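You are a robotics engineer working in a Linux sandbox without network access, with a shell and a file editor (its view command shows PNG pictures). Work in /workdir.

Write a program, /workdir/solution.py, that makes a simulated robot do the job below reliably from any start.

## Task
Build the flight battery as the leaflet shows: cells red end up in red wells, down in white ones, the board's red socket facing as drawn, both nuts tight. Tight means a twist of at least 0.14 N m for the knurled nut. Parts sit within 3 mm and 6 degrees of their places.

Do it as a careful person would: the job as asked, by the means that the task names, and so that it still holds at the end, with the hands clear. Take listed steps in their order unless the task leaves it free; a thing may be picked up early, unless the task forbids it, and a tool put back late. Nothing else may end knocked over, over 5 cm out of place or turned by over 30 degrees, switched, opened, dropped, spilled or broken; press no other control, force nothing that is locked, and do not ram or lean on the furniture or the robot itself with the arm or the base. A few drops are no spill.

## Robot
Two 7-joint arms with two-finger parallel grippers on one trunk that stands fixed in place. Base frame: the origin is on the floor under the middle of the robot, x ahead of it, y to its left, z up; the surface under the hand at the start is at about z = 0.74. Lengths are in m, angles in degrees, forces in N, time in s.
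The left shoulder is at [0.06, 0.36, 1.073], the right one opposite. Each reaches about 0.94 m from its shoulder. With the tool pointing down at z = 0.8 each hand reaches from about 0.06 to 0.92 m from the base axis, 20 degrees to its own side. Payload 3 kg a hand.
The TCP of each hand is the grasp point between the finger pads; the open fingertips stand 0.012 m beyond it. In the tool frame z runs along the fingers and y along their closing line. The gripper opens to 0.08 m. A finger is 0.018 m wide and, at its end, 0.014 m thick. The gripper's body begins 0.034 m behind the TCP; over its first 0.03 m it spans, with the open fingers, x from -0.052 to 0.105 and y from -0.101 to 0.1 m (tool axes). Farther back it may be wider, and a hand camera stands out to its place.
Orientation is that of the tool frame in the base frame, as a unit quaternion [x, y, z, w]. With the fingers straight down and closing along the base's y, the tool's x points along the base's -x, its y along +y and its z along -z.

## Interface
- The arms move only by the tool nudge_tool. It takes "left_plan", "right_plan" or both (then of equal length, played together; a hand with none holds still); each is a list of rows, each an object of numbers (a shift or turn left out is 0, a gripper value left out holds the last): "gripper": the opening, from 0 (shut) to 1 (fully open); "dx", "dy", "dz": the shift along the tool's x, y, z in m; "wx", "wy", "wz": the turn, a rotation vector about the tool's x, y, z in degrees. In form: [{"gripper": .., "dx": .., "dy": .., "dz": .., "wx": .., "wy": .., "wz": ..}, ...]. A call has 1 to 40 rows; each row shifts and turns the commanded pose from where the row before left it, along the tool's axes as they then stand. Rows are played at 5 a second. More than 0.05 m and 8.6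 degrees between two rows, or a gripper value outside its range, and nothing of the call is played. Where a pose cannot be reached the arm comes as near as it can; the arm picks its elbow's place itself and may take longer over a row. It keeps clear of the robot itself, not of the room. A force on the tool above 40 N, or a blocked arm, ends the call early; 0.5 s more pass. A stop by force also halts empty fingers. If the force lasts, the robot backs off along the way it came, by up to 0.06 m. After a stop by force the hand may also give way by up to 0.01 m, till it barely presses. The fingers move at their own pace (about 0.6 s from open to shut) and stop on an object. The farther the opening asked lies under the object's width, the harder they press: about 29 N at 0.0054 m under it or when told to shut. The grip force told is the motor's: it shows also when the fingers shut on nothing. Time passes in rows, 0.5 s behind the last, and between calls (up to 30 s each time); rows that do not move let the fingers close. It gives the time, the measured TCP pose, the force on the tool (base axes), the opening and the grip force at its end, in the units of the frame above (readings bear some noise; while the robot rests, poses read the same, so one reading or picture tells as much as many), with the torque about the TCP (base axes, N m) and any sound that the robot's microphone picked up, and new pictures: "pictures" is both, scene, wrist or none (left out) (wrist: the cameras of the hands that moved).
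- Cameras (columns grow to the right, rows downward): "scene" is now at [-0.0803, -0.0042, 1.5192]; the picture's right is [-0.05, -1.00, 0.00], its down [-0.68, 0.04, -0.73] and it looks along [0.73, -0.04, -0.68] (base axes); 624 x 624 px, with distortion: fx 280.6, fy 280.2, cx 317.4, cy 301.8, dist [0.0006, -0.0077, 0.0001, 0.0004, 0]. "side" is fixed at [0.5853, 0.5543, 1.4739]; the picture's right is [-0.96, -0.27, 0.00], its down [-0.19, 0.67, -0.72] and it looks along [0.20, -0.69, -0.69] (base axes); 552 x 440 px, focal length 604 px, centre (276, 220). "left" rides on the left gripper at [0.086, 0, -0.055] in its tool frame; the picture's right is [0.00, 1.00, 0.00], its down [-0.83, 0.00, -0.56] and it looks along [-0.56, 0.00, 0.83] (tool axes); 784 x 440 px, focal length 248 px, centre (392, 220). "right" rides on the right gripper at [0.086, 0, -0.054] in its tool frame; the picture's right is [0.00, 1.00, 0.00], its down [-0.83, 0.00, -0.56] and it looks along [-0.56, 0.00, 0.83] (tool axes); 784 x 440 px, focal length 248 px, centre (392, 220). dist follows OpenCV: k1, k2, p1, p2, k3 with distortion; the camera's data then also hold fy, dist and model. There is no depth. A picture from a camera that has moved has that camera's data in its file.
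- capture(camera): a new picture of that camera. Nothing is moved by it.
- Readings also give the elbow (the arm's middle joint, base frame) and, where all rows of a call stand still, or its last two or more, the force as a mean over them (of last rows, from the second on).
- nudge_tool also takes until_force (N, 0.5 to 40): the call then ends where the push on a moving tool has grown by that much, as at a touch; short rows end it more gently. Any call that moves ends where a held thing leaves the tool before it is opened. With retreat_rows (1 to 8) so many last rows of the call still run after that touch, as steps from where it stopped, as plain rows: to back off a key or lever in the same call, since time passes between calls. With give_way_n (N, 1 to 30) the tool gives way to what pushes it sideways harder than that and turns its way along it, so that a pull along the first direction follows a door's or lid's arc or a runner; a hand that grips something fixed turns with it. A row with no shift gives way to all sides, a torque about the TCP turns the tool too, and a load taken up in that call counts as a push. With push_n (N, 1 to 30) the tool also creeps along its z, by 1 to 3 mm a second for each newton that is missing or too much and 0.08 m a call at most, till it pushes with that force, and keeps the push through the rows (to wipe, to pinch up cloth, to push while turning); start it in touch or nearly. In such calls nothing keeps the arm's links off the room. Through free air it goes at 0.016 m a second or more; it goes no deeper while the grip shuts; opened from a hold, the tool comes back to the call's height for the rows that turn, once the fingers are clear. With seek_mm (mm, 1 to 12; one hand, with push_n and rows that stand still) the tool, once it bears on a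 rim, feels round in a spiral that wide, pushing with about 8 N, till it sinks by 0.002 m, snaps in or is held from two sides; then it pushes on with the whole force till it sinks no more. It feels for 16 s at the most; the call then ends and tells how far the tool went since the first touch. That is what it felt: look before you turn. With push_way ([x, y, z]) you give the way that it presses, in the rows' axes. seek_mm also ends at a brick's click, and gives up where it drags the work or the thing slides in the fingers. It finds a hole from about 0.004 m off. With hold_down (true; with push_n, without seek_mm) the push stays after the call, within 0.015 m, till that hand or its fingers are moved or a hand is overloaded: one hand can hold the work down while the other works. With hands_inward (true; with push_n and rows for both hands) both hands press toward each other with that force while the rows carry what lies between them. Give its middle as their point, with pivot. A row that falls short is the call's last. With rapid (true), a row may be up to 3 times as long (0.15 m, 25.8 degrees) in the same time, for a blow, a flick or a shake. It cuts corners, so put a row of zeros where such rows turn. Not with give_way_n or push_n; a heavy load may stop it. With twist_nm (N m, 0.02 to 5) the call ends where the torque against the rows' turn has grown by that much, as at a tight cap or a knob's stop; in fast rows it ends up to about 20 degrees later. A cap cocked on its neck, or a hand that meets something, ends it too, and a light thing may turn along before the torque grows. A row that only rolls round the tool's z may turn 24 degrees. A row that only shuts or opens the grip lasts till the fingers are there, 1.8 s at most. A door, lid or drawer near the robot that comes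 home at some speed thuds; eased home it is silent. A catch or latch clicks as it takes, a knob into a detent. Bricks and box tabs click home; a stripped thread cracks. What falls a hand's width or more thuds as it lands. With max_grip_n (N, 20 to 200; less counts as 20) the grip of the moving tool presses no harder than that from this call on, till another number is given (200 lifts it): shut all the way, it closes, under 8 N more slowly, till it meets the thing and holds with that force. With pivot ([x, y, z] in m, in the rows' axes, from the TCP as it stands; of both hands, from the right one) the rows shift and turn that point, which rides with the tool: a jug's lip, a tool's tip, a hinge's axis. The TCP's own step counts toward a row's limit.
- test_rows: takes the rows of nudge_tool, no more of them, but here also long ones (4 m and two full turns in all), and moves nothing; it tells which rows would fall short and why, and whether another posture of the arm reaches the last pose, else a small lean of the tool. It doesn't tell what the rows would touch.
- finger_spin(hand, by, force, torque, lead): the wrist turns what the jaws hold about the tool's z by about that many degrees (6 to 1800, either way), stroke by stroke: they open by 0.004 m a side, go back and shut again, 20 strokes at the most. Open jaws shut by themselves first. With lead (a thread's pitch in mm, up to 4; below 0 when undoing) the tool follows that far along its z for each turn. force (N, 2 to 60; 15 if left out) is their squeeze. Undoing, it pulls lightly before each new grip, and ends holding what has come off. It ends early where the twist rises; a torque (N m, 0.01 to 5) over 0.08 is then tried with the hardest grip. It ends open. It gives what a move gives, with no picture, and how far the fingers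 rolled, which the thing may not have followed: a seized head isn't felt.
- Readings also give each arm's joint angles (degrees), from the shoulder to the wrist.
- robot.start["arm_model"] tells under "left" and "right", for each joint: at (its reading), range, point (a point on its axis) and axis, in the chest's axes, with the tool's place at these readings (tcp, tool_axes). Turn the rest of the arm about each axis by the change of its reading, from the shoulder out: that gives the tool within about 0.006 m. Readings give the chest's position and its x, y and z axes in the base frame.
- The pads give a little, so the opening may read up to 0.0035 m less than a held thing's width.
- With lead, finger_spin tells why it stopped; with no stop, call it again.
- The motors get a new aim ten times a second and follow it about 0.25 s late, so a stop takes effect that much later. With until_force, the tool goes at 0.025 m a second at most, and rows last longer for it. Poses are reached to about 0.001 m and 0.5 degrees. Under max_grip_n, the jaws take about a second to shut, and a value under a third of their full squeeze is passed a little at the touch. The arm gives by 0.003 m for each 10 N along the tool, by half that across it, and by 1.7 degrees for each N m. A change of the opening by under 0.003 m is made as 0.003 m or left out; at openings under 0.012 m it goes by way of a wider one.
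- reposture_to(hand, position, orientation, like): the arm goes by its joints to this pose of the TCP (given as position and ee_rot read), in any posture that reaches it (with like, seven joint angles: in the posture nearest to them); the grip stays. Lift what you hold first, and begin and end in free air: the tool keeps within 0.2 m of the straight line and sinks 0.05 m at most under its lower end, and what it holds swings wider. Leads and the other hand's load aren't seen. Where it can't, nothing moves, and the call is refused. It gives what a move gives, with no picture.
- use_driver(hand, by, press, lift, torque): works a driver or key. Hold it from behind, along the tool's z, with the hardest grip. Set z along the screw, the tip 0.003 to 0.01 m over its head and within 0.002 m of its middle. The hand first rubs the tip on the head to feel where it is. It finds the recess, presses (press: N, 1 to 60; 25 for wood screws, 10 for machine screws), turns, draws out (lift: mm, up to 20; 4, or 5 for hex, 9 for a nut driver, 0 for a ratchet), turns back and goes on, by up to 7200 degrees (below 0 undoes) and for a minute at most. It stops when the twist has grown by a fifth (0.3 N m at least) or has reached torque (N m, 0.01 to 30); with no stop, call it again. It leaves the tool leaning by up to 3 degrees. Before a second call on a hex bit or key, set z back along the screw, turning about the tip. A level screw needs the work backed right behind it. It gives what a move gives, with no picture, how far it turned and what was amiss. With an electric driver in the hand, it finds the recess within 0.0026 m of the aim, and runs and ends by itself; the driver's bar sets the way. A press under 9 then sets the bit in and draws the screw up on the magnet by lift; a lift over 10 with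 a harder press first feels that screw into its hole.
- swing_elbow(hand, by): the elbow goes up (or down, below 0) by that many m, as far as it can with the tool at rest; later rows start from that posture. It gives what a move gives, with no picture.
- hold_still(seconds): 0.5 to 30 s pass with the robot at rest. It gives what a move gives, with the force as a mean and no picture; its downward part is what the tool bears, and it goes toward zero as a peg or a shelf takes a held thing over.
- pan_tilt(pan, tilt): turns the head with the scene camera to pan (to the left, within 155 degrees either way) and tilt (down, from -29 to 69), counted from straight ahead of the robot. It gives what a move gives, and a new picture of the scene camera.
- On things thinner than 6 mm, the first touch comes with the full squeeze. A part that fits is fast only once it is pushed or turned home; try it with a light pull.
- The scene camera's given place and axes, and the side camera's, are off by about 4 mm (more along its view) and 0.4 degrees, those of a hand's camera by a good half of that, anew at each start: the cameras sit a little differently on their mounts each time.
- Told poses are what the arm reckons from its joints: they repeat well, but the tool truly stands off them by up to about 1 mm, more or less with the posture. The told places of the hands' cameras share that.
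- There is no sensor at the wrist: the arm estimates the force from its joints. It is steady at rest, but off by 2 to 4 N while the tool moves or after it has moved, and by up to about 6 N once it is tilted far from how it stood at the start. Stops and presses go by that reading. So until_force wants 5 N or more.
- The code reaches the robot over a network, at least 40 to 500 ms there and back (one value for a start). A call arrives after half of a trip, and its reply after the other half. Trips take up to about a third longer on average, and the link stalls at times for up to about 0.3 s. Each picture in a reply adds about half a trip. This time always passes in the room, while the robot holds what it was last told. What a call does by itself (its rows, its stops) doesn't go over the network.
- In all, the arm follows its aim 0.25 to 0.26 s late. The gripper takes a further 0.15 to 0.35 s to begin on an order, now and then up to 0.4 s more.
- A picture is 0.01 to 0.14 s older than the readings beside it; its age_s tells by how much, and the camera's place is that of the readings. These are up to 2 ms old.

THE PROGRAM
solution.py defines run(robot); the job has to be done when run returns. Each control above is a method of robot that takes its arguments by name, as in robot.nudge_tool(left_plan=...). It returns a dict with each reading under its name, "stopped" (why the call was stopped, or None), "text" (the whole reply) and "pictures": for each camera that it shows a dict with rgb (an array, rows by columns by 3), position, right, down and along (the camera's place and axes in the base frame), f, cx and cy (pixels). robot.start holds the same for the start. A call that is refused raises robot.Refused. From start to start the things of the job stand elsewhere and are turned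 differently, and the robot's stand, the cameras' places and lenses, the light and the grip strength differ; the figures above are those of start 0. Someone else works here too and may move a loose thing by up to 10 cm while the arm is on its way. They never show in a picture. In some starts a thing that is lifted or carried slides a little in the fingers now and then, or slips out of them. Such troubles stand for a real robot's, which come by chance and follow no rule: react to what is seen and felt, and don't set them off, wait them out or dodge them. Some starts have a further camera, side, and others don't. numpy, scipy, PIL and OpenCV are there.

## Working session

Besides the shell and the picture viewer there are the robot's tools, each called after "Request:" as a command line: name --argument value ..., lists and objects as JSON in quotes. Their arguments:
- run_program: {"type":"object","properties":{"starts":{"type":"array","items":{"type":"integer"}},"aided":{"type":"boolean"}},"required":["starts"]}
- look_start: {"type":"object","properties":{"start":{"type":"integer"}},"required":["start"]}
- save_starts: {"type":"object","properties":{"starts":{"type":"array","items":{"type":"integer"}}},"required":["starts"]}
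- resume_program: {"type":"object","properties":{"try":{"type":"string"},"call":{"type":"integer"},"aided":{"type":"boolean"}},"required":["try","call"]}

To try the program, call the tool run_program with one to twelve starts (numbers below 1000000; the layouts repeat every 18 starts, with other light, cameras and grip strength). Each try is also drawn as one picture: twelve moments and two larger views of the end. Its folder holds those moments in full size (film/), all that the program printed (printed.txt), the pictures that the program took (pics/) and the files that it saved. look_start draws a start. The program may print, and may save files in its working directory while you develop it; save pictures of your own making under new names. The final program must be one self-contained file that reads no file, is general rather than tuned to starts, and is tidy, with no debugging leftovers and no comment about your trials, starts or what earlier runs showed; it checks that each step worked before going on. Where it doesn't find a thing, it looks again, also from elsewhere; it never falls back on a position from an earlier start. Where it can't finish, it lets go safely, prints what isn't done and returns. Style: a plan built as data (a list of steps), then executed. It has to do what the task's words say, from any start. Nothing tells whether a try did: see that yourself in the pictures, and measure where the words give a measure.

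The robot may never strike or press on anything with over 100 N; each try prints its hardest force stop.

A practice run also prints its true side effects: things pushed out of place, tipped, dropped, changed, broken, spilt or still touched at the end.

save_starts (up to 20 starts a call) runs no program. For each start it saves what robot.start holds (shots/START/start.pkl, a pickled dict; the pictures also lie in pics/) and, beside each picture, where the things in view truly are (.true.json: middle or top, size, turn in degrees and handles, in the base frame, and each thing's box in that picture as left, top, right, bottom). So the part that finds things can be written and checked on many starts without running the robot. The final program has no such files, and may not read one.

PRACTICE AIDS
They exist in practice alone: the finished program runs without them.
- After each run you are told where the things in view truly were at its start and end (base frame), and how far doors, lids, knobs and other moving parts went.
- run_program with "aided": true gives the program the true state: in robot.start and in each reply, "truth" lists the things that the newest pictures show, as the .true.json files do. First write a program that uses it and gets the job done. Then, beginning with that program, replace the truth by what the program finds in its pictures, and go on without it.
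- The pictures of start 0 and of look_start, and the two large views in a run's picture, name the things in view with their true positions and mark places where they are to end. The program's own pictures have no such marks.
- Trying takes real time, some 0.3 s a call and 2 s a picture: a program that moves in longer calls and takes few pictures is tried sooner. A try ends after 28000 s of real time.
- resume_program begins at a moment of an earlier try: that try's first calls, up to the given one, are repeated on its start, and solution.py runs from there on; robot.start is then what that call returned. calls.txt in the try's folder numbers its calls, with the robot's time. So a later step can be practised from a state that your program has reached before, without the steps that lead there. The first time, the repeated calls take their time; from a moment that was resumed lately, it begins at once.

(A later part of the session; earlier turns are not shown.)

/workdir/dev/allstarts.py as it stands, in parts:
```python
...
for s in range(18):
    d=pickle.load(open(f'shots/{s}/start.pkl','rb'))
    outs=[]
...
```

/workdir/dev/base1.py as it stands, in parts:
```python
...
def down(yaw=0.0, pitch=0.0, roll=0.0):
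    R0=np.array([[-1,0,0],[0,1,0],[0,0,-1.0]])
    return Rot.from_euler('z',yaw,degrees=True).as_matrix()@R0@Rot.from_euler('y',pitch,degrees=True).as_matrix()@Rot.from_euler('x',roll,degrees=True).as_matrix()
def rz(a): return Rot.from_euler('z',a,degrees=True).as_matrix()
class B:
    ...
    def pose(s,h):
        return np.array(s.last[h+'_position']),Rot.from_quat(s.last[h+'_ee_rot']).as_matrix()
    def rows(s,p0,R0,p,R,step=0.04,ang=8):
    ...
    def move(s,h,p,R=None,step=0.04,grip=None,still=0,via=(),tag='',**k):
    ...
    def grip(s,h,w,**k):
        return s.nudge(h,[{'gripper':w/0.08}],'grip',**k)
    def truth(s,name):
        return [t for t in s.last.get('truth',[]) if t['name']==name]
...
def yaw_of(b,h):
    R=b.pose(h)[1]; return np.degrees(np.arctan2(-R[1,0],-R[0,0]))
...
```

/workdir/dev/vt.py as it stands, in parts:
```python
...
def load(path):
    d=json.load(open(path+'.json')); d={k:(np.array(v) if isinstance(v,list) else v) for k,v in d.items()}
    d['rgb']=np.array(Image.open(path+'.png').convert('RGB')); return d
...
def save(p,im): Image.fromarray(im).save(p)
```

View /workdir/view/a.png

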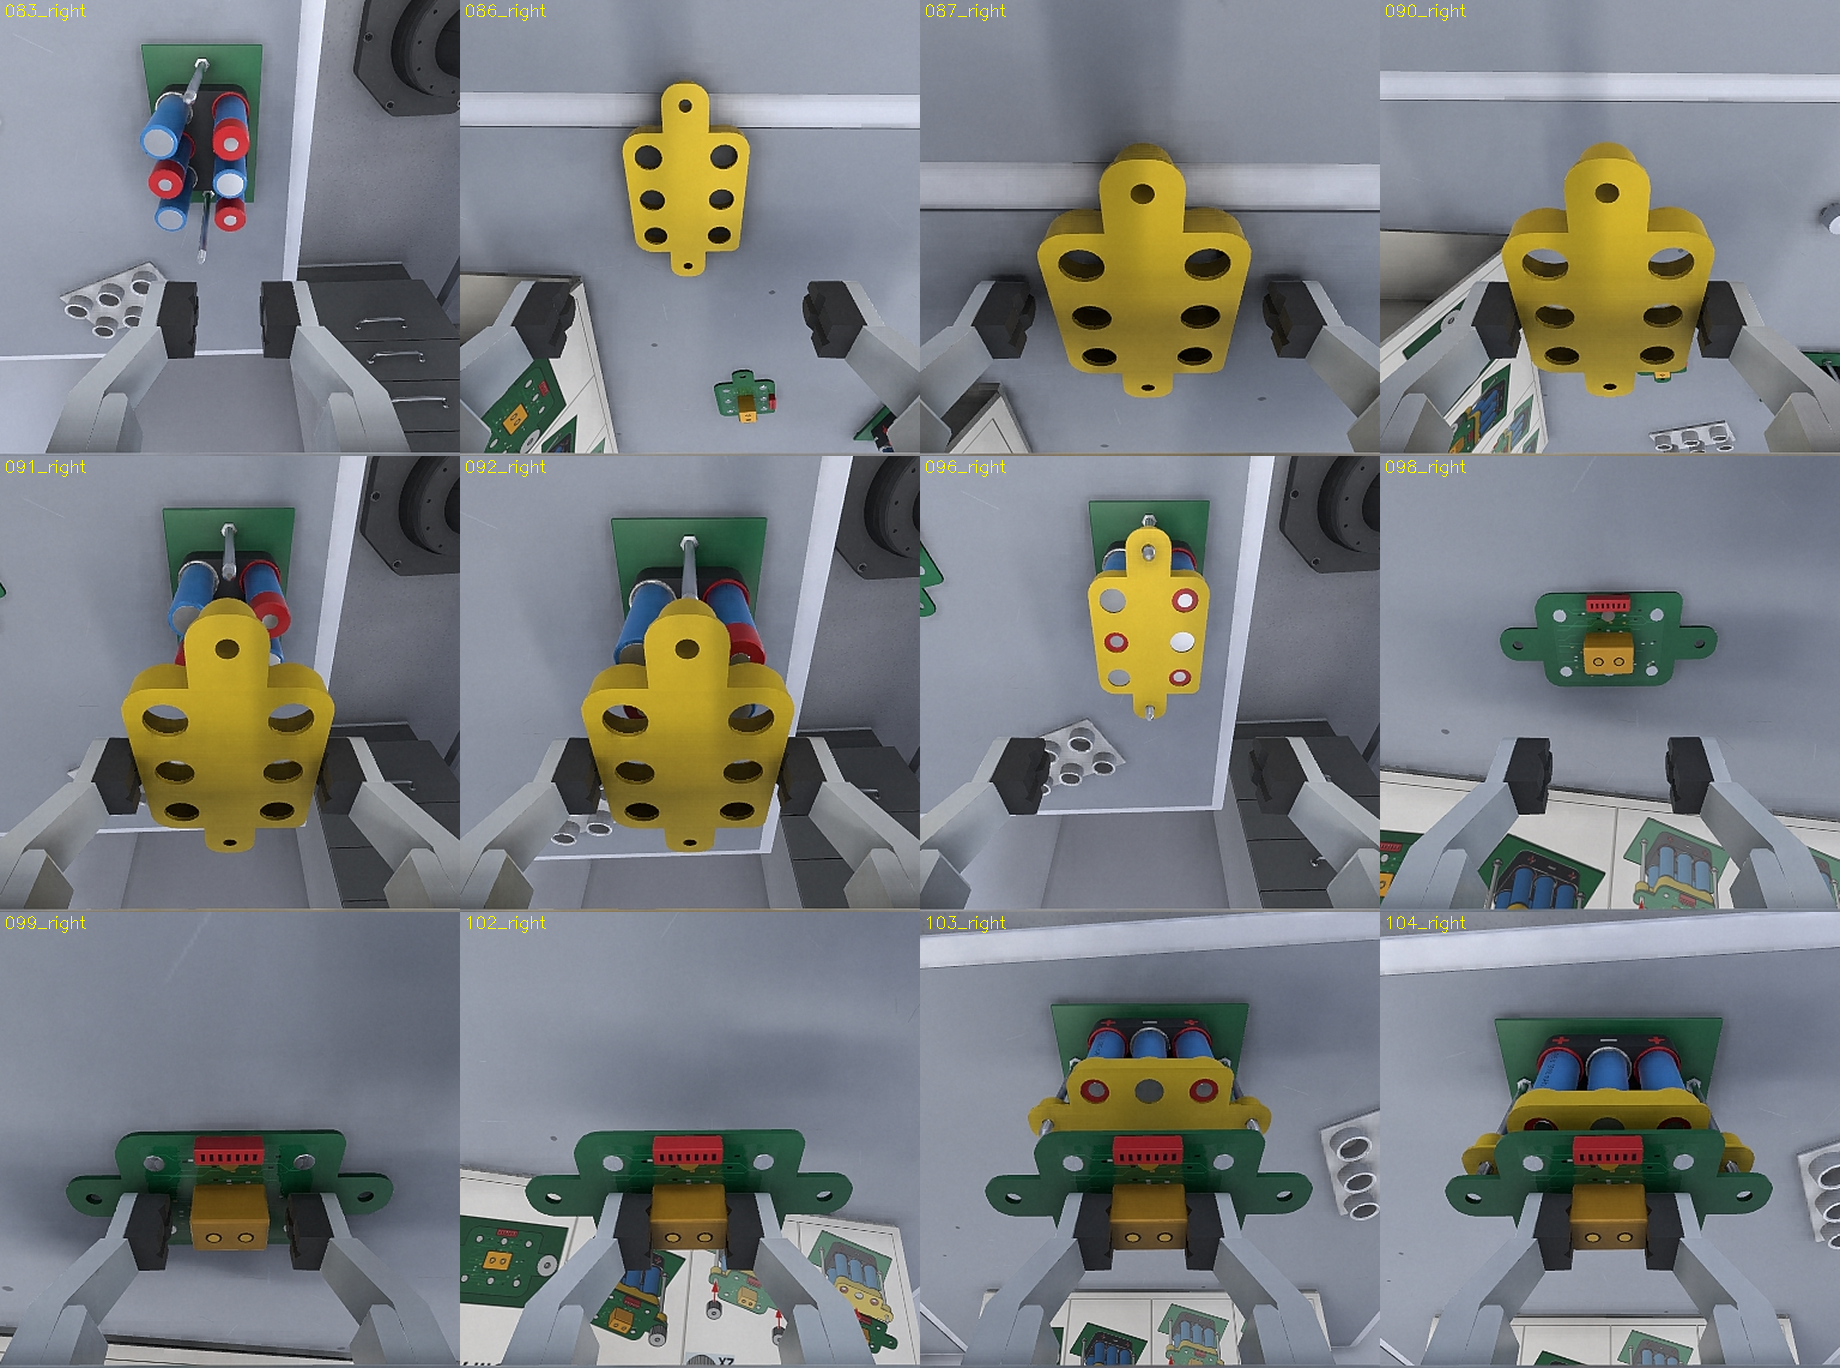

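View /workdir/view/b.png

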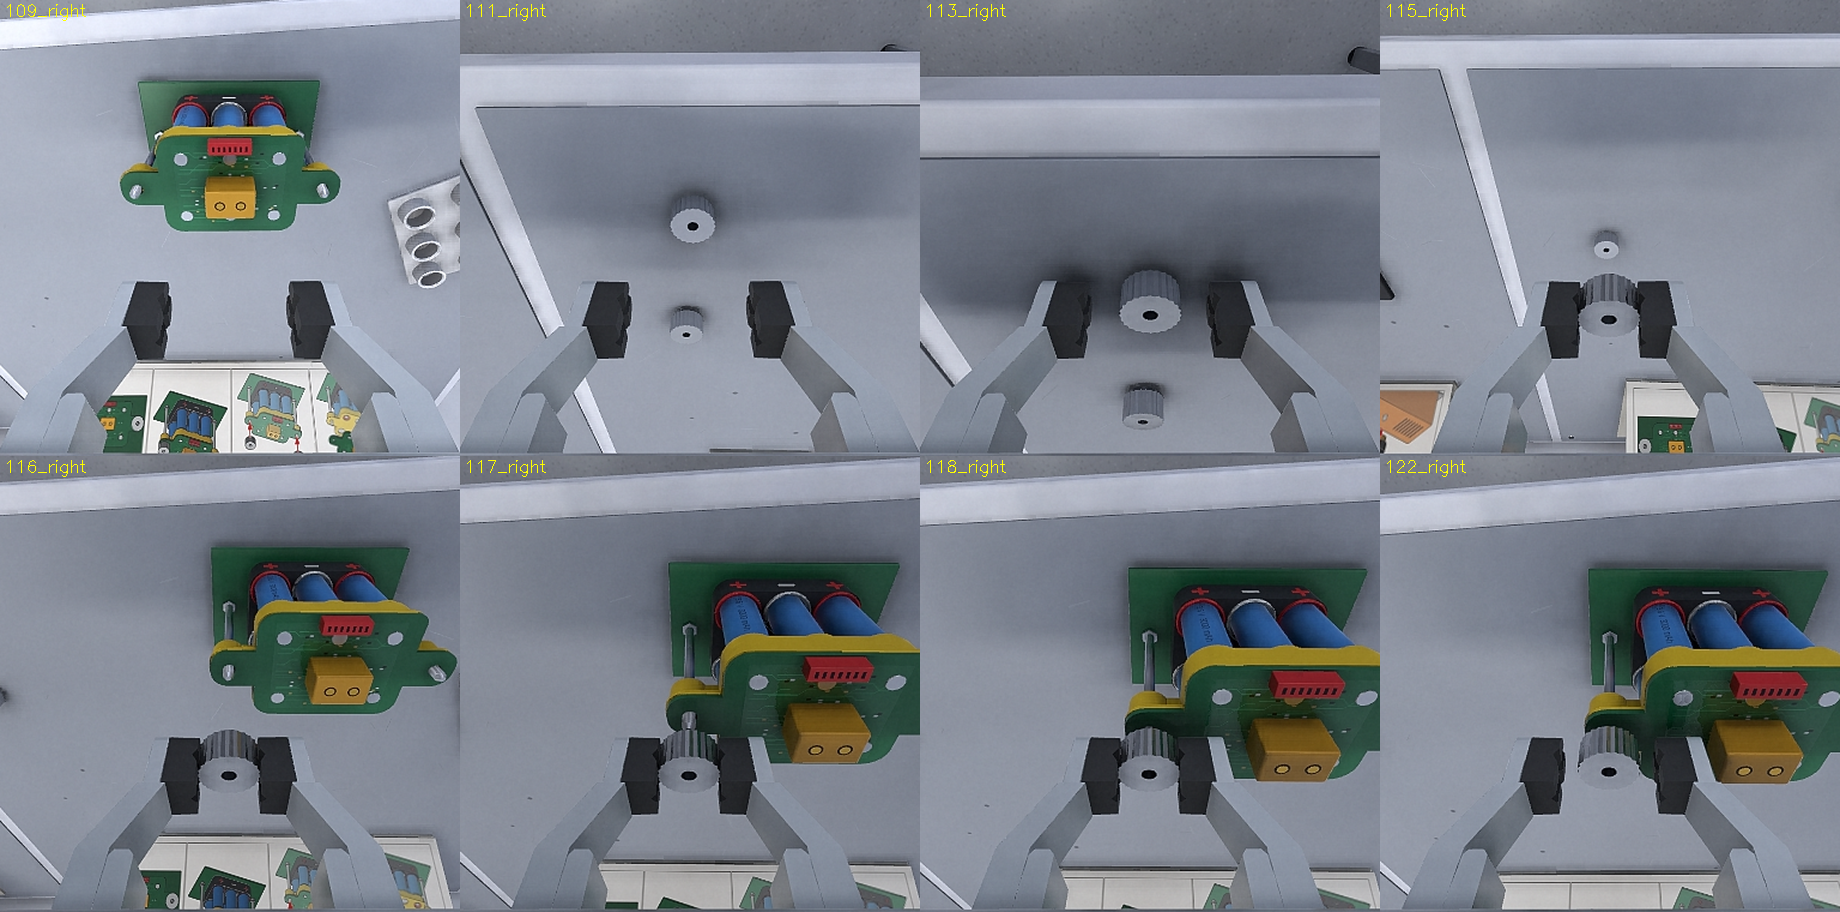

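```bash
cd /workdir; ls runs/013_start12 runs/012_start12; cat solution.py | sed -n 55,200p; cut -c1-220 runs/013_start12/printed.txt | head -80
```

```text
runs/012_start12:
calls.txt
film
film.png
pics
printed.txt
solution.py

runs/013_start12:
calls.txt
film
film.png
pics
printed.txt
solution.py
    n=int(np.ceil(abs(deg)/per))
    b.nudge(h,[{'wz':deg/n,'dz':lead*deg/n/360}]*n,'turn %d'%deg,**k); print('      yaw',round(yaw_of(b,h),1))
def spin(b,h,**k):
    b.last=b.r.finger_spin(hand=h,**k); b.show(h,'spin'); b.cmd[h]=b.pose(h)
    b.last=b.r.nudge_tool(**{h+'_plan':[{'dx':0}]},pictures='wrist'); tr(b)
def run(robot):
    b=B(robot)
    h='right'
    def ny():
        b.last=robot.nudge_tool(right_plan=[{'dx':0}],pictures='wrist')
        return min(b.truth('knurled nut'),key=lambda t:t['centre'][1])['yaw'],b.truth('pack base')[0]['yaw']
    x,y=0.596,-0.0942
    b.move(h,[x,y,0.834],down(55),step=0.003,still=1)
    b.grip(h,0.0)
    for i in range(10):
        b.last=robot.nudge_tool(right_plan=[{'dz':0.0012}]); print(b.last['right_position'],b.last['right_contact_force'],b.last['stopped'])
        if b.last['right_position'][2]<0.8275: break
    b.grip(h,0.028)
    b.cmd[h]=b.pose(h); b.move(h,[x,y,0.84],down(85),step=0.003,still=1)
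    for z,per in((0.829,20),(0.8268,20),(0.8268,20),(0.8268,4),(0.8268,4),(0.8268,20)):
        b.cmd[h]=b.pose(h); b.move(h,[x,y,z],down(85),step=0.003,still=1)
        b.grip(h,0.0); turn(b,h,60,per=per,lead=0); t0=b.last['right_wrist_torque'][2]; b.grip(h,0.028); print('>>',z,per,'drop',round(t0-b.last['right_wrist_torque'][2],2),ny())
    b.cmd[h]=b.pose(h); b.move(h,[x,y,0.8275],down(55),step=0.003,still=1)
    for tq in (0.2,0.5):
        b.last=robot.finger_spin(hand=h,by=25,force=60,torque=tq,lead=0.7); b.show(h,'spin'); print('>>',ny(),yaw_of(b,h))
 err [0.3 0.2 0.2] [ 0.41 -0.3  -0.38] r [0.5963, -0.094, 0.8342] F [1.0, 2.4, -1.6] T [-0.23, -0.05, -0.02] w 0.0281 0.0 None 584.6
grip r [0.5961, -0.094, 0.8341] F [1.6, 4.0, -0.8] T [-0.17, -0.15, 0.03] w 0.019 22.6 None 586.0
[0.5963, -0.0942, 0.8341] [2.0, 4.0, -0.9] None
[0.5963, -0.0942, 0.834] [0.0, 2.1, 1.9] None
[0.5965, -0.0941, 0.8335] [-2.7, 0.2, 10.8] None
[0.5966, -0.0942, 0.8325] [-1.9, 1.3, 9.2] None
[0.5967, -0.0941, 0.8322] [-0.8, 1.4, 7.4] None
[0.5967, -0.0941, 0.8321] [1.8, 3.6, 2.9] None
[0.5968, -0.0941, 0.8321] [-5.9, -1.1, 19.9] None
[0.5968, -0.094, 0.832] [-0.3, 2.7, 8.7] None
[0.5969, -0.094, 0.832] [-0.5, 4.3, 10.1] None
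[0.5969, -0.094, 0.832] [-3.3, 1.3, 23.0] None
grip r [0.5967, -0.0941, 0.832] F [1.5, 0.9, -0.8] T [-0.04, 0.13, 0.1] w 0.0281 0.1 None 598.3
 err [ 0.   0.  -9.9] [-0.48  0.18  0.06] r [0.596, -0.0942, 0.8301] F [1.7, 1.8, -2.2] T [-0.21, -0.04, -0.03] w 0.0281 0.1 None 600.1
 err [-0.5 -0.4 -0.3] [0.01 0.32 0.06] r [0.5955, -0.0946, 0.8287] F [1.6, 0.8, -0.5] T [-0.04, 0.13, -0.05] w 0.0281 0.0 None 601.2
grip r [0.5956, -0.0946, 0.8289] F [1.9, 1.0, -0.3] T [-0.1, 0.12, -0.04] w 0.019 22.8 None 602.8
turn 60 r [0.5955, -0.0939, 0.8285] F [0.5, 4.1, 0.5] T [-0.11, -0.13, 0.11] w 0.0192 22.5 None 604.2
      yaw 25.1
grip r [0.5959, -0.0942, 0.8285] F [0.9, 1.3, 0.2] T [-0.14, -0.18, 0.0] w 0.0281 0.0 None 606.1
>> 0.829 20 drop 0.11 (127.0, -125.0)
 err [-0.1 -0.2  0. ] [ 0.    0.   -0.27] r [0.5959, -0.0944, 0.8268] F [1.1, 1.8, -2.3] T [-0.24, 0.1, 0.07] w 0.0281 0.2 None 609.8
grip r [0.5955, -0.0943, 0.8267] F [-1.8, 1.5, -1.6] T [-0.17, -0.11, -0.08] w 0.019 22.6 None 611.1
turn 60 r [0.5957, -0.0941, 0.8266] F [-1.0, 4.5, -1.9] T [-0.31, -0.28, 0.12] w 0.0192 22.6 None 612.5
      yaw 25.0
grip r [0.5961, -0.0945, 0.8267] F [0.0, 1.9, -1.9] T [-0.35, -0.31, 0.07] w 0.0281 0.1 None 614.2
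>> 0.8268 20 drop 0.05 (127.0, -125.0)
 err [-0.1 -0.2  0.1] [-0.17 -0.15  0.06] r [0.5959, -0.0944, 0.8269] F [0.2, 1.8, -1.5] T [-0.18, -0.03, -0.19] w 0.0281 0.0 None 617.8
grip r [0.5952, -0.0943, 0.8271] F [-1.7, 1.1, -0.4] T [-0.04, 0.0, -0.14] w 0.0192 22.4 None 619.2
turn 60 r [0.5954, -0.0941, 0.8271] F [-1.5, 3.1, 0.5] T [-0.2, -0.01, 0.32] w 0.0192 22.9 None 620.5
      yaw 24.8
grip r [0.5954, -0.0941, 0.8271] F [1.6, 0.5, 0.1] T [-0.05, -0.04, 0.12] w 0.0281 0.0 None 622.3
>> 0.8268 20 drop 0.2 (126.0, -126.0)
 err [ 0.5 -0.5  0.2] [-0.01 -0.16  0.06] r [0.5965, -0.0947, 0.827] F [-0.6, 1.7, -1.0] T [0.03, -0.15, -0.16] w 0.0281 0.0 None 625.9
grip r [0.596, -0.0947, 0.827] F [-1.7, 2.0, -0.4] T [-0.19, 0.08, 0.0] w 0.0192 22.8 None 627.3
turn 60 r [0.596, -0.0945, 0.827] F [-4.6, 1.4, 0.7] T [-0.07, -0.04, 0.11] w 0.019 23.3 None 631.1
      yaw 25.3
grip r [0.5965, -0.0948, 0.8271] F [0.5, 1.8, 0.0] T [-0.19, 0.1, 0.02] w 0.0281 0.1 None 632.4
>> 0.8268 4 drop 0.09 (126.0, -125.0)
 err [ 0.2 -0.3  0.3] [0.09 0.24 0.06] r [0.5962, -0.0945, 0.8271] F [-0.4, 1.6, -2.2] T [-0.06, -0.23, -0.02] w 0.0281 0.1 None 636.1
grip r [0.5963, -0.0944, 0.8272] F [-0.6, 1.9, -1.9] T [-0.11, -0.23, -0.05] w 0.0192 22.4 None 637.5
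turn 60 r [0.5958, -0.0939, 0.8271] F [-1.0, 1.8, 0.4] T [-0.17, -0.04, 0.21] w 0.019 23.2 None 641.2
      yaw 25.0
grip r [0.5959, -0.0941, 0.8271] F [0.5, 1.7, -1.3] T [-0.3, -0.06, 0.13] w 0.0281 0.0 None 642.9
>> 0.8268 4 drop 0.08 (124.0, -126.0)
 err [-0.1 -0.2  0.4] [ 0.16 -0.01  0.06] r [0.5959, -0.0944, 0.8272] F [1.5, 2.4, -0.8] T [-0.16, -0.01, 0.12] w 0.0281 0.1 None 646.6
grip r [0.5956, -0.0944, 0.8272] F [1.3, 2.3, -0.5] T [-0.26, 0.13, 0.1] w 0.0192 22.8 None 648.0
turn 60 r [0.5959, -0.0943, 0.827] F [-1.6, 1.8, 0.3] T [-0.28, -0.31, -0.06] w 0.019 23.0 None 649.3
      yaw 24.8
grip r [0.596, -0.0942, 0.8271] F [-0.5, 0.5, 0.3] T [-0.28, -0.31, -0.11] w 0.0281 0.2 None 650.7
>> 0.8268 20 drop 0.05 (124.0, -125.0)
 err [ 0.   0.  -0.4] [ 0.    0.   -0.08] r [0.596, -0.0942, 0.8271] F [1.7, 0.4, -0.6] T [-0.07, -0.07, 0.22] w 0.0281 0.1 None 653.6
spin r [0.595, -0.0946, 0.8278] F [0.8, 1.3, 1.0] T [-0.3, -0.18, 0.06] w 0.0307 0.0 None 659.8
   | fingers rolled: 25.0
   | strokes: 1
>> (122.0, -126.0) 29.79608998412611
spin r [0.5949, -0.0936, 0.8278] F [0.0, 1.2, -1.4] T [-0.03, -0.29, 0.07] w 0.0302 0.0 None 666.7
   | fingers rolled: 25.0
   | strokes: 1
>> (122.0, -126.0) 4.9303543785448705
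```

```bash
cd /workdir; cat dev/base1.py > solution.py; cat >> solution.py <<'E'
def run(robot):
    b=B(robot)
    h='right'
    def ny():
        b.last=robot.nudge_tool(right_plan=[{'dx':0}],pictures='wrist')
        return min(b.truth('knurled nut'),key=lambda t:t['centre'][1])['yaw'],b.truth('pack base')[0]['yaw']
    x,y=0.596,-0.0942
    def go(z,yaw):
        p0,R0=b.pose(h)
        b.last=robot.nudge_tool(right_plan=b.rows(p0,R0,np.array([x,y,z]),down(yaw),0.003)+[{'dx':0}])
    go(0.829,85)
    print(ny())
    for tq in (0.1,0.15,0.2,0.25,0.3,0.35,0.4,0.5):
        out={}
        for mode in ('free','grip'):
            res=[]
            for i in range(6):
                if mode=='grip': robot.nudge_tool(right_plan=[{'gripper':0}])
                b.last=robot.nudge_tool(right_plan=[{'wz':4}]*12,twist_nm=tq)
                a=85-yaw_of(b,h); st=b.last['stopped']; T=b.last['right_wrist_torque'][2]; FL=np.array(b.last['left_contact_force'])
                b.last=robot.nudge_tool(right_plan=[{'gripper':0.028/0.08}])
                res.append('%s%d(%.2f %.1f)'%('*' if st else '',a,T-b.last['right_wrist_torque'][2],np.linalg.norm((FL-np.array(b.last['left_contact_force']))[:2])))
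                go(0.829,85)
            print(tq,mode,' '.join(res))
        print(ny())
E
```

```text
(no output)
```

Request:
resume_program --try "runs/013_start12" --call 263 --aided true

```text
start 12: the program ran to its end; ended at 1303 s after 346 calls; force stops 0; side effects: pack nut2 is still touched; picture: runs/014_start12/film.png
truly, at the start (base frame, m): pack base middle [0.603, -0.043, 0.78], turned -93.0 degrees; flight cell middle [0.663, 0.146, 0.776], turned -66.0 degrees; flight cell middle [0.679, 0.107, 0.776], turned -16.0 degrees; flight cell middle [0.701, 0.163, 0.776], turned 34.0 degrees; flight cell middle [0.718, 0.124, 0.776], turned 84.0 degrees; flight cell middle [0.739, 0.18, 0.776], turned 134.0 degrees; flight cell middle [0.756, 0.141, 0.776], turned -176.0 degrees; cell spacer middle [0.842, -0.338, 0.746], turned -89.0 degrees; contact board middle [0.782, -0.087, 0.748], turned -81.0 degrees; knurled nut middle [0.589, -0.287, 0.746], turned -150.0 degrees; knurled nut middle [0.674, -0.291, 0.746], turned 126.0 degrees; cell holder middle [0.709, 0.144, 0.748], turned -66.0 degrees
truly, at the end (base frame, m): pack base middle [0.622, -0.058, 0.78], turned -125.0 degrees; flight cell middle [0.621, -0.028, 0.777], turned 146.0 degrees; flight cell middle [0.65, -0.048, 0.777], turned -164.0 degrees; flight cell middle [0.594, -0.067, 0.777], turned -114.0 degrees; flight cell middle [0.636, -0.067, 0.777], turned -68.0 degrees; flight cell middle [0.622, -0.087, 0.777], turned -18.0 degrees; flight cell middle [0.607, -0.048, 0.777], turned -106.0 degrees; cell spacer middle [0.622, -0.058, 0.806], turned -125.0 degrees; contact board middle [0.622, -0.058, 0.82], turned -125.0 degrees; knurled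 nut middle [0.594, -0.097, 0.819], turned 125.0 degrees; knurled nut middle [0.649, -0.018, 0.82], turned -34.0 degrees; cell holder middle [0.709, 0.144, 0.748], turned -66.0 degrees; flight battery leaflet middle [1.017, -0.064, 0.873], turned -93.0 degrees
(122.0, -126.0)
0.1 free *13(0.01 0.4) *1(0.00 0.5) *3(0.00 0.2) 48(0.01 0.3) *8(0.00 0.2) 48(-0.01 2.3)
0.1 grip 48(0.03 0.8) *12(-0.09 0.3) *14(-0.03 0.4) *0(-0.09 0.1) *2(-0.10 0.4) *14(0.04 0.9)
(128.0, -125.0)
0.15 free 48(0.02 0.2) *8(0.00 0.3) 48(0.01 0.4) 48(0.01 0.3) 48(0.00 0.3) *34(0.00 0.1)
0.15 grip *7(0.01 0.5) *12(0.05 0.6) *3(-0.11 0.3) *6(0.13 1.1) *4(0.01 0.8) *8(0.00 0.9)
(133.0, -125.0)
0.2 free 47(0.06 0.2) 47(0.00 0.9) 48(0.00 0.2) 48(0.00 0.1) 48(0.01 0.2) *7(0.00 1.3)
0.2 grip *6(-0.05 0.3) *47(0.02 1.3) *7(-0.08 0.1) *4(-0.05 0.6) *5(-0.02 0.2) *6(0.00 0.3)
(134.0, -124.0)
0.25 free 48(-0.01 0.2) 48(0.00 0.3) 48(-0.03 0.1) *22(0.00 0.4) 48(0.05 0.3) 48(-0.06 0.6)
0.25 grip *4(0.01 1.3) 47(0.11 0.4) *8(0.01 0.2) *5(-0.09 0.3) *6(0.01 0.6) *8(0.06 0.6)
(134.0, -124.0)
0.3 free 48(0.01 0.6) 48(0.05 0.6) 47(0.00 1.8) 48(-0.02 1.2) 48(-0.02 0.5) 48(0.01 0.3)
0.3 grip *9(0.09 0.5) *5(-0.09 0.5) *8(0.05 0.2) 47(0.23 0.6) *24(-0.06 0.2) *7(0.02 1.3)
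(132.0, -124.0)
0.35 free 48(0.00 0.2) 48(0.00 0.2) 48(0.07 0.9) 48(0.00 0.4) 48(0.00 0.4) 47(0.01 0.0)
0.35 grip 48(0.14 0.0) *8(-0.03 0.4) 47(0.09 0.7) 48(0.11 0.7) *9(-0.03 0.4) 47(0.06 0.6)
(128.0, -126.0)
0.4 free 48(0.00 0.2) 48(-0.02 1.1) 48(0.00 0.4) 48(0.01 0.6) 48(0.00 0.3) 48(0.01 0.2)
0.4 grip *11(-0.02 0.3) *11(-0.03 0.8) 47(0.13 0.5) 48(0.11 0.6) 47(0.05 0.2) 48(0.03 0.6)
(126.0, -126.0)
0.5 free 48(-0.01 1.0) 48(0.00 0.4) 48(0.00 0.3) 48(0.01 0.2) 48(-0.01 0.7) 48(0.02 0.1)
0.5 grip 48(0.06 0.6) 47(-0.02 1.5) 48(-0.04 0.9) 48(0.04 0.4) 47(-0.01 0.4) 48(-0.07 0.7)
(125.0, -125.0)
```

```bash
cd /workdir; python - <<'E'
import pickle, numpy as np, cv2, sys
sys.path.insert(0,'dev')
from vt import *
ims=[]
for s,h in ((0,'left'),(1,'right'),(5,'left'),(7,'right'),(12,'right'),(16,'left')):
    d=pickle.load(open(f'shots/{s}/start.pkl','rb'))
    im=d['pictures'][h]['rgb']
    a=np.hstack([im[275:385,215:325],im[275:385,459:569]])
    a=cv2.resize(a,None,fx=4,fy=4,interpolation=cv2.INTER_CUBIC)
    a=(255*(a/255.)**0.7).astype(np.uint8)
    cv2.putText(a,f'{s} {h}',(4,16),0,0.6,(255,255,0),2); ims.append(a)
save('view/a.png',np.vstack([np.hstack(ims[i:i+2]) for i in range(0,6,2)]))
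E
```

```text
(no output)
```

View /workdir/view/a.png

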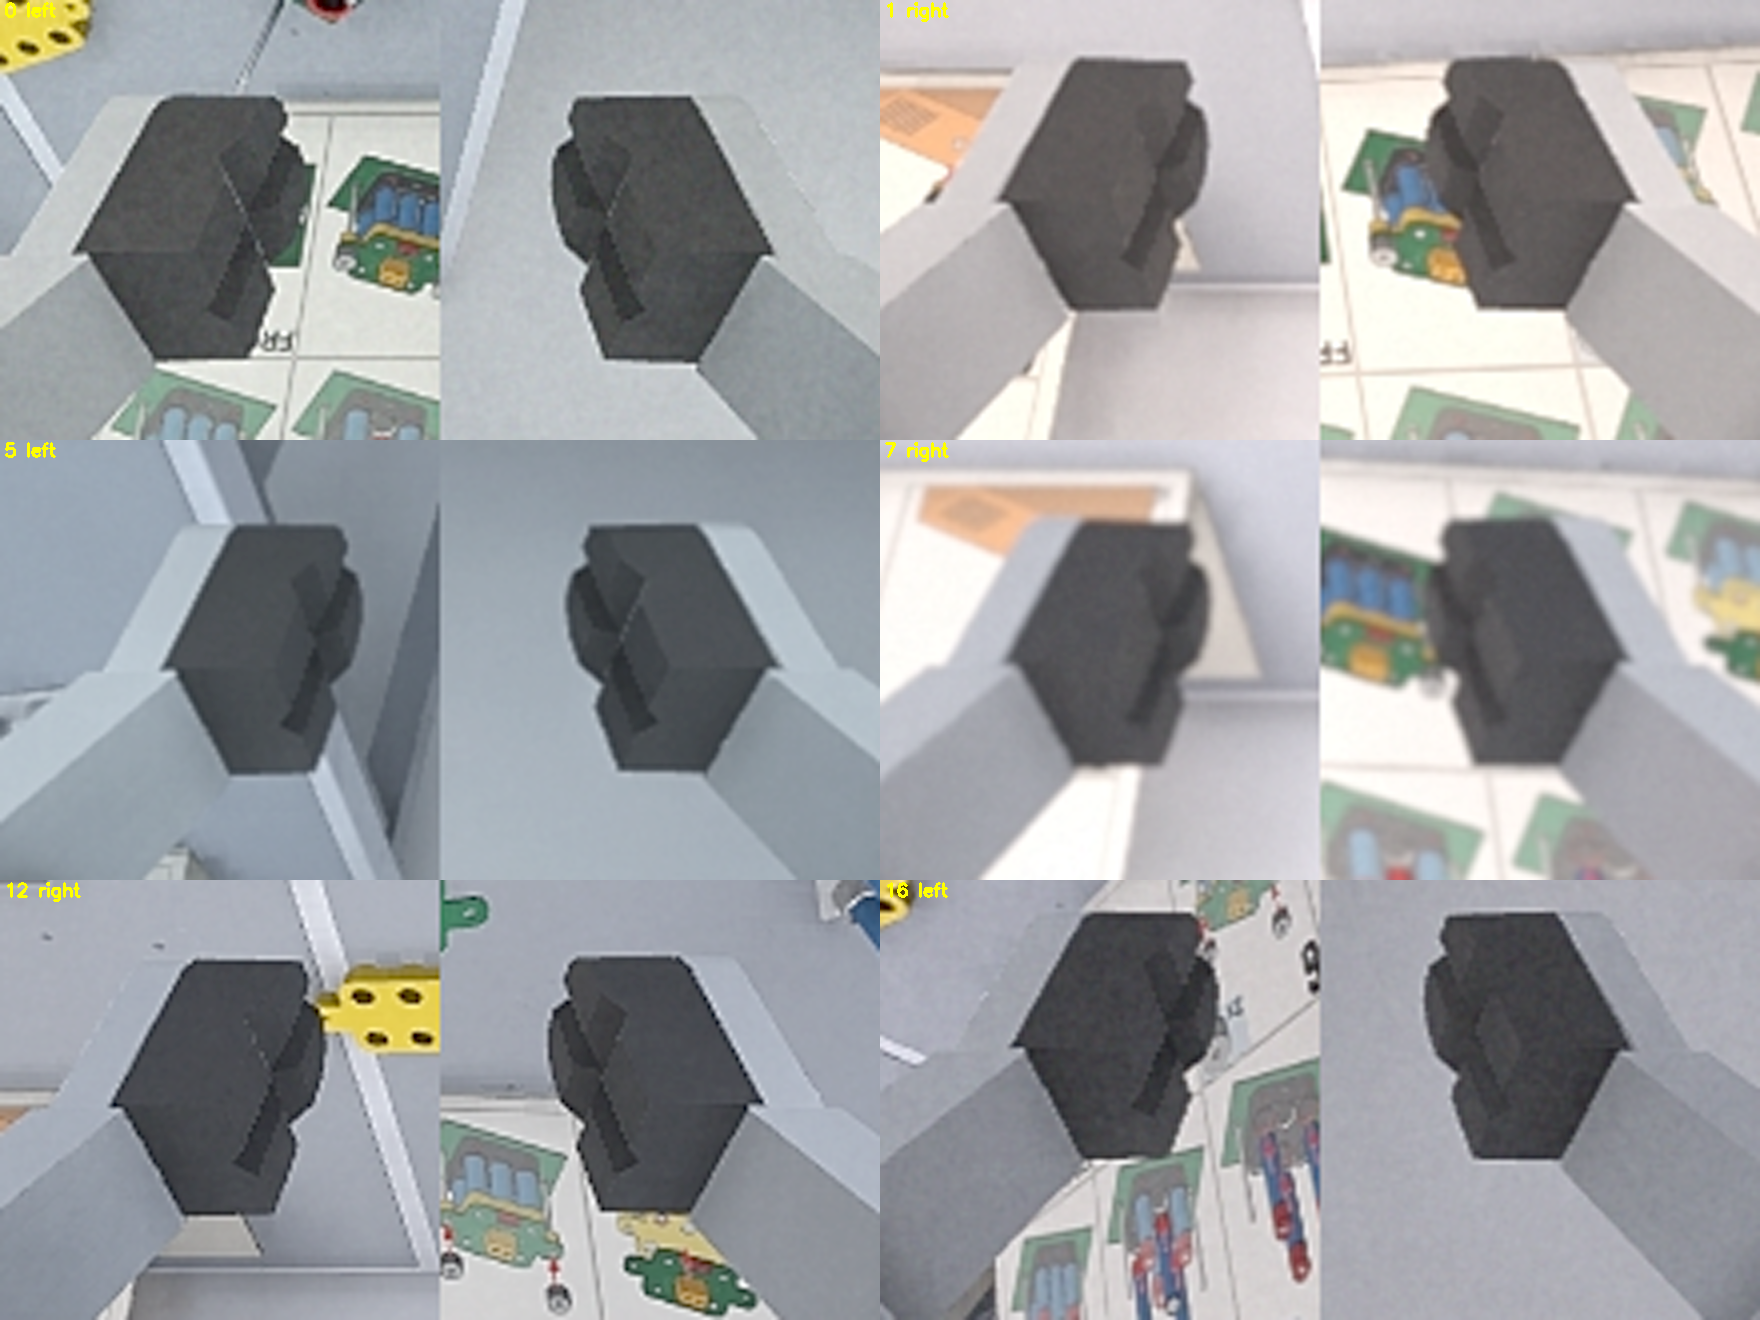

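```bash
mkdir -p /workdir/src; cd /workdir; cat > src/a_geometry.py <<'E'
"""Builds the flight battery: six cells, the spacer, the board and two nuts.

The parts are found with the hand cameras by fitting simple solid models to
the pictures. Poses are 4 x 4 matrices in the base frame, lengths are in
metres and angles in degrees; the sizes of models are given in millimetres.
"""
import itertools
from dataclasses import dataclass, field

import cv2
import numpy as np
from scipy import ndimage
from scipy.spatial.transform import Rotation

MM = 0.001
HANDS = ("left", "right")


# ---------------------------------------------------------------- geometry

def pose(position=(0, 0, 0), rotation=np.eye(3)):
    matrix = np.eye(4)
    matrix[:3, :3], matrix[:3, 3] = rotation, position
    return matrix


def shift(x=0.0, y=0.0, z=0.0):
    return pose((x, y, z))


def turn(axis, degrees):
    return pose(rotation=Rotation.from_euler(axis, degrees, degrees=True).as_matrix())


def inverse(frame):
    return pose(-frame[:3, :3].T @ frame[:3, 3], frame[:3, :3].T)


def apply(frame, points):
    return np.asarray(points) @ frame[:3, :3].T + frame[:3, 3]


def unit(vectors):
    return vectors / np.maximum(np.linalg.norm(vectors, axis=-1, keepdims=True), 1e-12)


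def wrap(degrees):
    return (degrees + 180) % 360 - 180


def heading(vector):
    return np.degrees(np.arctan2(vector[1], vector[0]))


def distance(a, b):
    return np.linalg.norm(a[:3, 3] - b[:3, 3])


def rotation_between(a, b):
    """Rotation vector in degrees, in the axes of a, that turns a into b."""
    return Rotation.from_matrix(a[:3, :3].T @ b[:3, :3]).as_rotvec(degrees=True)


def blend(a, b, share):
    part = Rotation.from_rotvec(share * rotation_between(a, b), degrees=True)
    return pose(a[:3, 3] + share * (b[:3, 3] - a[:3, 3]), a[:3, :3] @ part.as_matrix())


def flat(x, y, z, yaw=0.0):
    return shift(x, y, z) @ turn("z", yaw)


def downward(position, yaw=0.0, pitch=0.0):
    """Tool pose with the fingers down; a positive pitch leans them toward the camera."""
    return flat(*position, yaw) @ turn("y", 180 + pitch)
E
cat > dev/fcal.py <<'E'
# pad geometry from the start pictures
import pickle, numpy as np, cv2, sys
from scipy.optimize import least_squares
exec(open('src/a_geometry.py').read())
np.set_printoptions(suppress=True,precision=3,linewidth=200)
data=[]
for s in range(18):
    d=pickle.load(open(f'shots/{s}/start.pkl','rb'))
    for h in HANDS:
        c=d['pictures'][h]; tool=pose(d[h+'_position'],Rotation.from_quat(d[h+'_ee_rot']).as_matrix())
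        cam=pose(c['position'],np.column_stack([c['right'],c['down'],c['along']]))
        M=inverse(tool)@cam
        data.append(dict(s=s,h=h,M=M,f=c['f'],L=c['rgb'].astype(np.float32).mean(2),w=d[h+'_gripper_width']))
        print(s,h,M[:3,3]*1000,Rotation.from_matrix(M[:3,:3]).as_euler('zyx',degrees=True),c['f'],c['cx'],c['cy'],d[h+'_gripper_width'],[k for k in c if k not in('position','right','down','along','f','cx','cy','rgb','age_s')])
E
python dev/fcal.py
```

```text
0 left [ 84.6  -0.2 -55.8] [ 90.006 -34.254  -0.023] 247.6 392.0 220.0 0.08 []
0 right [ 85.2    -0.909 -54.398] [ 89.945 -34.291  -0.103] 247.6 392.0 220.0 0.08 []
1 left [ 85.226   0.301 -55.459] [ 89.772 -34.264  -0.162] 247.6 392.0 220.0 0.0799 []
1 right [ 85.191  -0.1   -54.47 ] [ 89.812 -34.271  -0.155] 247.6 392.0 220.0 0.0799 []
2 left [ 85.3   0.3 -55.3] [ 89.966 -34.179  -0.029] 247.6 392.0 220.0 0.08 []
2 right [ 84.892  -0.13  -54.27 ] [ 90.07  -34.122   0.007] 247.6 392.0 220.0 0.08 []
3 left [ 84.8  -0.3 -55.5] [ 90.006 -34.256   0.002] 247.6 392.0 220.0 0.0799 []
3 right [ 85.4  -0.7 -54.3] [ 90.008 -34.295   0.005] 247.6 392.0 220.0 0.0799 []
4 left [ 85.701   0.629 -55.3  ] [ 89.861 -34.221  -0.069] 247.6 392.0 220.0 0.08 []
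4 right [ 85.4     0.291 -54.301] [ 89.884 -34.191  -0.154] 247.6 392.0 220.0 0.08 []
5 left [ 86.1   0.8 -55.8] [ 89.933 -34.195   0.007] 247.6 392.0 220.0 0.0799 []
5 right [ 85.4   0.5 -54.2] [ 90.002 -34.224  -0.013] 247.6 392.0 220.0 0.0799 []
6 left [ 85.5   0.7 -55.3] [ 89.935 -34.202  -0.11 ] 247.6 392.0 220.0 0.0801 []
6 right [ 85.    0.4 -54.3] [ 89.897 -34.187  -0.135] 247.6 392.0 220.0 0.0801 []
7 left [ 87.81   -0.224 -54.424] [ 90.041 -34.261   0.036] 247.6 392.0 220.0 0.0799 []
7 right [ 86.1   0.2 -54.4] [ 89.967 -34.216   0.008] 247.6 392.0 220.0 0.0799 []
8 left [ 85.8   0.9 -55.5] [ 89.849 -34.105  -0.103] 247.6 392.0 220.0 0.0799 []
8 right [ 85.309   0.229 -54.329] [ 89.885 -34.178  -0.153] 247.6 392.0 220.0 0.0799 []
9 left [ 85.299   0.659 -55.601] [ 89.998 -34.18   -0.061] 247.6 392.0 220.0 0.0799 []
9 right [ 85.1   0.2 -54.4] [ 89.948 -34.257  -0.017] 247.6 392.0 220.0 0.0799 []
10 left [ 86.4  -0.6 -55.5] [ 89.956 -34.291  -0.173] 247.6 392.0 220.0 0.0799 []
10 right [ 86.212   0.138 -54.426] [ 89.933 -34.256  -0.136] 247.6 392.0 220.0 0.0799 []
11 left [ 86.3   0.2 -55.2] [ 90.014 -34.227   0.014] 247.6 392.0 220.0 0.0799 []
11 right [ 86.1   0.6 -54.6] [ 89.983 -34.195  -0.011] 247.6 392.0 220.0 0.0799 []
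12 left [ 84.899  -0.37  -55.8  ] [ 89.901 -34.234  -0.019] 247.6 392.0 220.0 0.0801 []
12 right [ 85.4  -0.5 -54.5] [ 89.974 -34.192   0.026] 247.6 392.0 220.0 0.0801 []
13 left [ 85.411   1.1   -55.229] [ 90.109 -34.265   0.069] 247.6 392.0 220.0 0.08 []
13 right [ 85.3   0.8 -54. ] [ 90.16  -34.275   0.131] 247.6 392.0 220.0 0.08 []
14 left [ 85.5  -0.5 -55.3] [ 89.997 -34.156   0.025] 247.6 392.0 220.0 0.0801 []
14 right [ 86.199  -0.372 -54.3  ] [ 89.978 -34.159   0.005] 247.6 392.0 220.0 0.0801 []
15 left [ 84.8   0.7 -55.6] [ 90.019 -34.167   0.041] 247.6 392.0 220.0 0.0799 []
15 right [ 84.9   0.  -54.1] [ 90.042 -34.175   0.054] 247.6 392.0 220.0 0.0799 []
16 left [ 87.4     0.809 -54.498] [ 89.998 -34.241   0.02 ] 247.6 392.0 220.0 0.08 []
16 right [ 85.698   0.871 -54.   ] [ 90.094 -34.224   0.087] 247.6 392.0 220.0 0.08 []
17 left [ 86.6   0.  -55.6] [ 90.098 -34.241   0.061] 247.6 392.0 220.0 0.08 []
17 right [ 86.192   0.5   -54.272] [ 90.116 -34.213   0.093] 247.6 392.0 220.0 0.08 []
```

```bash
cd /workdir; df -h . | tail -1; cat > dev/logger.py <<'E'
import pickle as _pk
class Logger:
    def __init__(s,robot):
        s._r=robot; s.start=robot.start; s.Refused=robot.Refused; s.log=[]; s._keep('start',{},robot.start)
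    def _keep(s,name,k,rep):
        e={a:b for a,b in rep.items() if a!='pictures'}
        e['pictures']={c:{a:b for a,b in p.items() if a!='rgb'} for c,p in rep.get('pictures',{}).items()}
        e['call']=name; e['args']=k; s.log.append(e)
    def save(s): _pk.dump(s.log,open('log.pkl','wb'))
    def __getattr__(s,name):
        f=getattr(s._r,name)
        def g(**k):
            rep=f(**k); s._keep(name,k,rep); return rep
        return g
E
cat dev/base1.py dev/logger.py > solution.py; cat >> solution.py <<'E'
def run(robot):
    robot=Logger(robot)
    try: go(robot)
    finally: robot.save()
def tt(b,name):
    print('   >>',[(t['centre'],t['yaw'],t['tilt'],t['foot_top_z']) for t in b.truth(name)])
def go(robot):
    b=B(robot)
    T=robot.start['truth']
    base=[t for t in T if t['name']=='pack base'][0]; c=np.array(base['centre']); yaw=base['yaw']
    b.move('left',[0.45,0.40,1.05],down(0))
    for h,yaws,park in(('right',(-60,0,90,180),[0.45,-0.4,1.05]),('left',(60,0,-90,-180),[0.45,0.4,1.05])):
        for y in yaws:
            for z,off in((0.87,0.05),(1.0,0.0)):
                R=down(y)
                b.move(h,np.array([c[0],c[1],z])-off*R[:,0],R,still=2,pictures='wrist')
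        b.move(h,park,down(0),pictures='wrist')
    h='right'
    for rel in (90,0):
        b.move(h,[c[0]-0.02,c[1],0.95],down(0),pictures='wrist')
        base=b.truth('pack base')[0]; c=np.array(base['centre']); yaw=base['yaw']; tt(b,'pack base')
        s=c+0.048*rz(yaw)[:,0]
        y=(yaw+rel+180)%360-180
        if y<-80:y+=180
        b.move(h,[s[0],s[1],0.86],down(y),grip=0.03)
        b.move(h,[s[0],s[1],0.80],step=0.02,still=1)
        b.grip(h,0,pictures='wrist')
        b.move(h,[s[0],s[1],0.84],step=0.01,still=2,pictures='wrist'); tt(b,'pack base')
        b.move(h,[s[0]+0.05,s[1],0.84],down(y+60),step=0.02,still=2,pictures='wrist'); tt(b,'pack base')
        b.move(h,[s[0],s[1],0.84],down(y),step=0.02,still=2,pictures='wrist'); tt(b,'pack base')
        b.move(h,[s[0],s[1],0.795],step=0.004,until_force=6)
        b.grip(h,0.03)
        b.move(h,[s[0],s[1],0.9],pictures='wrist'); tt(b,'pack base')
    nut=min((t for t in T if t['name']=='knurled nut'),key=lambda t:t['centre'][0]); n=np.array(nut['centre'])
    for dx in (0.002,-0.002,0.004):
        b.move(h,[n[0],n[1],0.85],down(0),grip=0.04,pictures='wrist')
        n=np.array(min(b.truth('knurled nut'),key=lambda t:t['centre'][0])['centre']); tt(b,'knurled nut')
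        b.move(h,[n[0]+dx,n[1],0.76]); b.move(h,[n[0]+dx,n[1],0.7555],step=0.003,still=1,pictures='wrist')
        b.grip(h,0,pictures='wrist'); tt(b,'knurled nut')
        b.move(h,[n[0]+dx,n[1],0.78],still=2,pictures='wrist'); tt(b,'knurled nut')
        b.move(h,[n[0]+dx,n[1],0.756],step=0.004); b.grip(h,0.04)
    b.move(h,[0.45,-0.4,1.05],down(0))
    h='left'
    cells=sorted((np.array(t['centre']) for t in T if t['name']=='flight cell'),key=lambda p:p[0])
    hy=[t for t in T if t['name']=='cell holder'][0]['yaw']
    for n,pitch in ((cells[0],-8),(cells[1],-15),(cells[2],-25)):
        R=down(hy+90,pitch)
        b.move(h,[n[0],n[1],0.88],R,grip=0.03,pictures='wrist')
        b.move(h,[n[0],n[1],0.802],step=0.02,still=1,pictures='wrist')
        b.grip(h,0,pictures='wrist'); 
        b.move(h,[n[0],n[1],0.812],step=0.005,still=2,pictures='wrist')
        b.move(h,[n[0],n[1],0.89],step=0.02,still=4,pictures='wrist'); print([(t['centre'],t['tilt']) for t in b.truth('flight cell') if t['centre'][2]>0.8],b.pose(h)[0])
        b.move(h,[n[0],n[1],0.83],step=0.02); b.move(h,[n[0],n[1],0.803],step=0.004,until_force=6); b.grip(h,0.03)
        b.move(h,[n[0],n[1],0.88])
E
```

```text
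/dev/vda        252G  1.6G   80G   2% /
```

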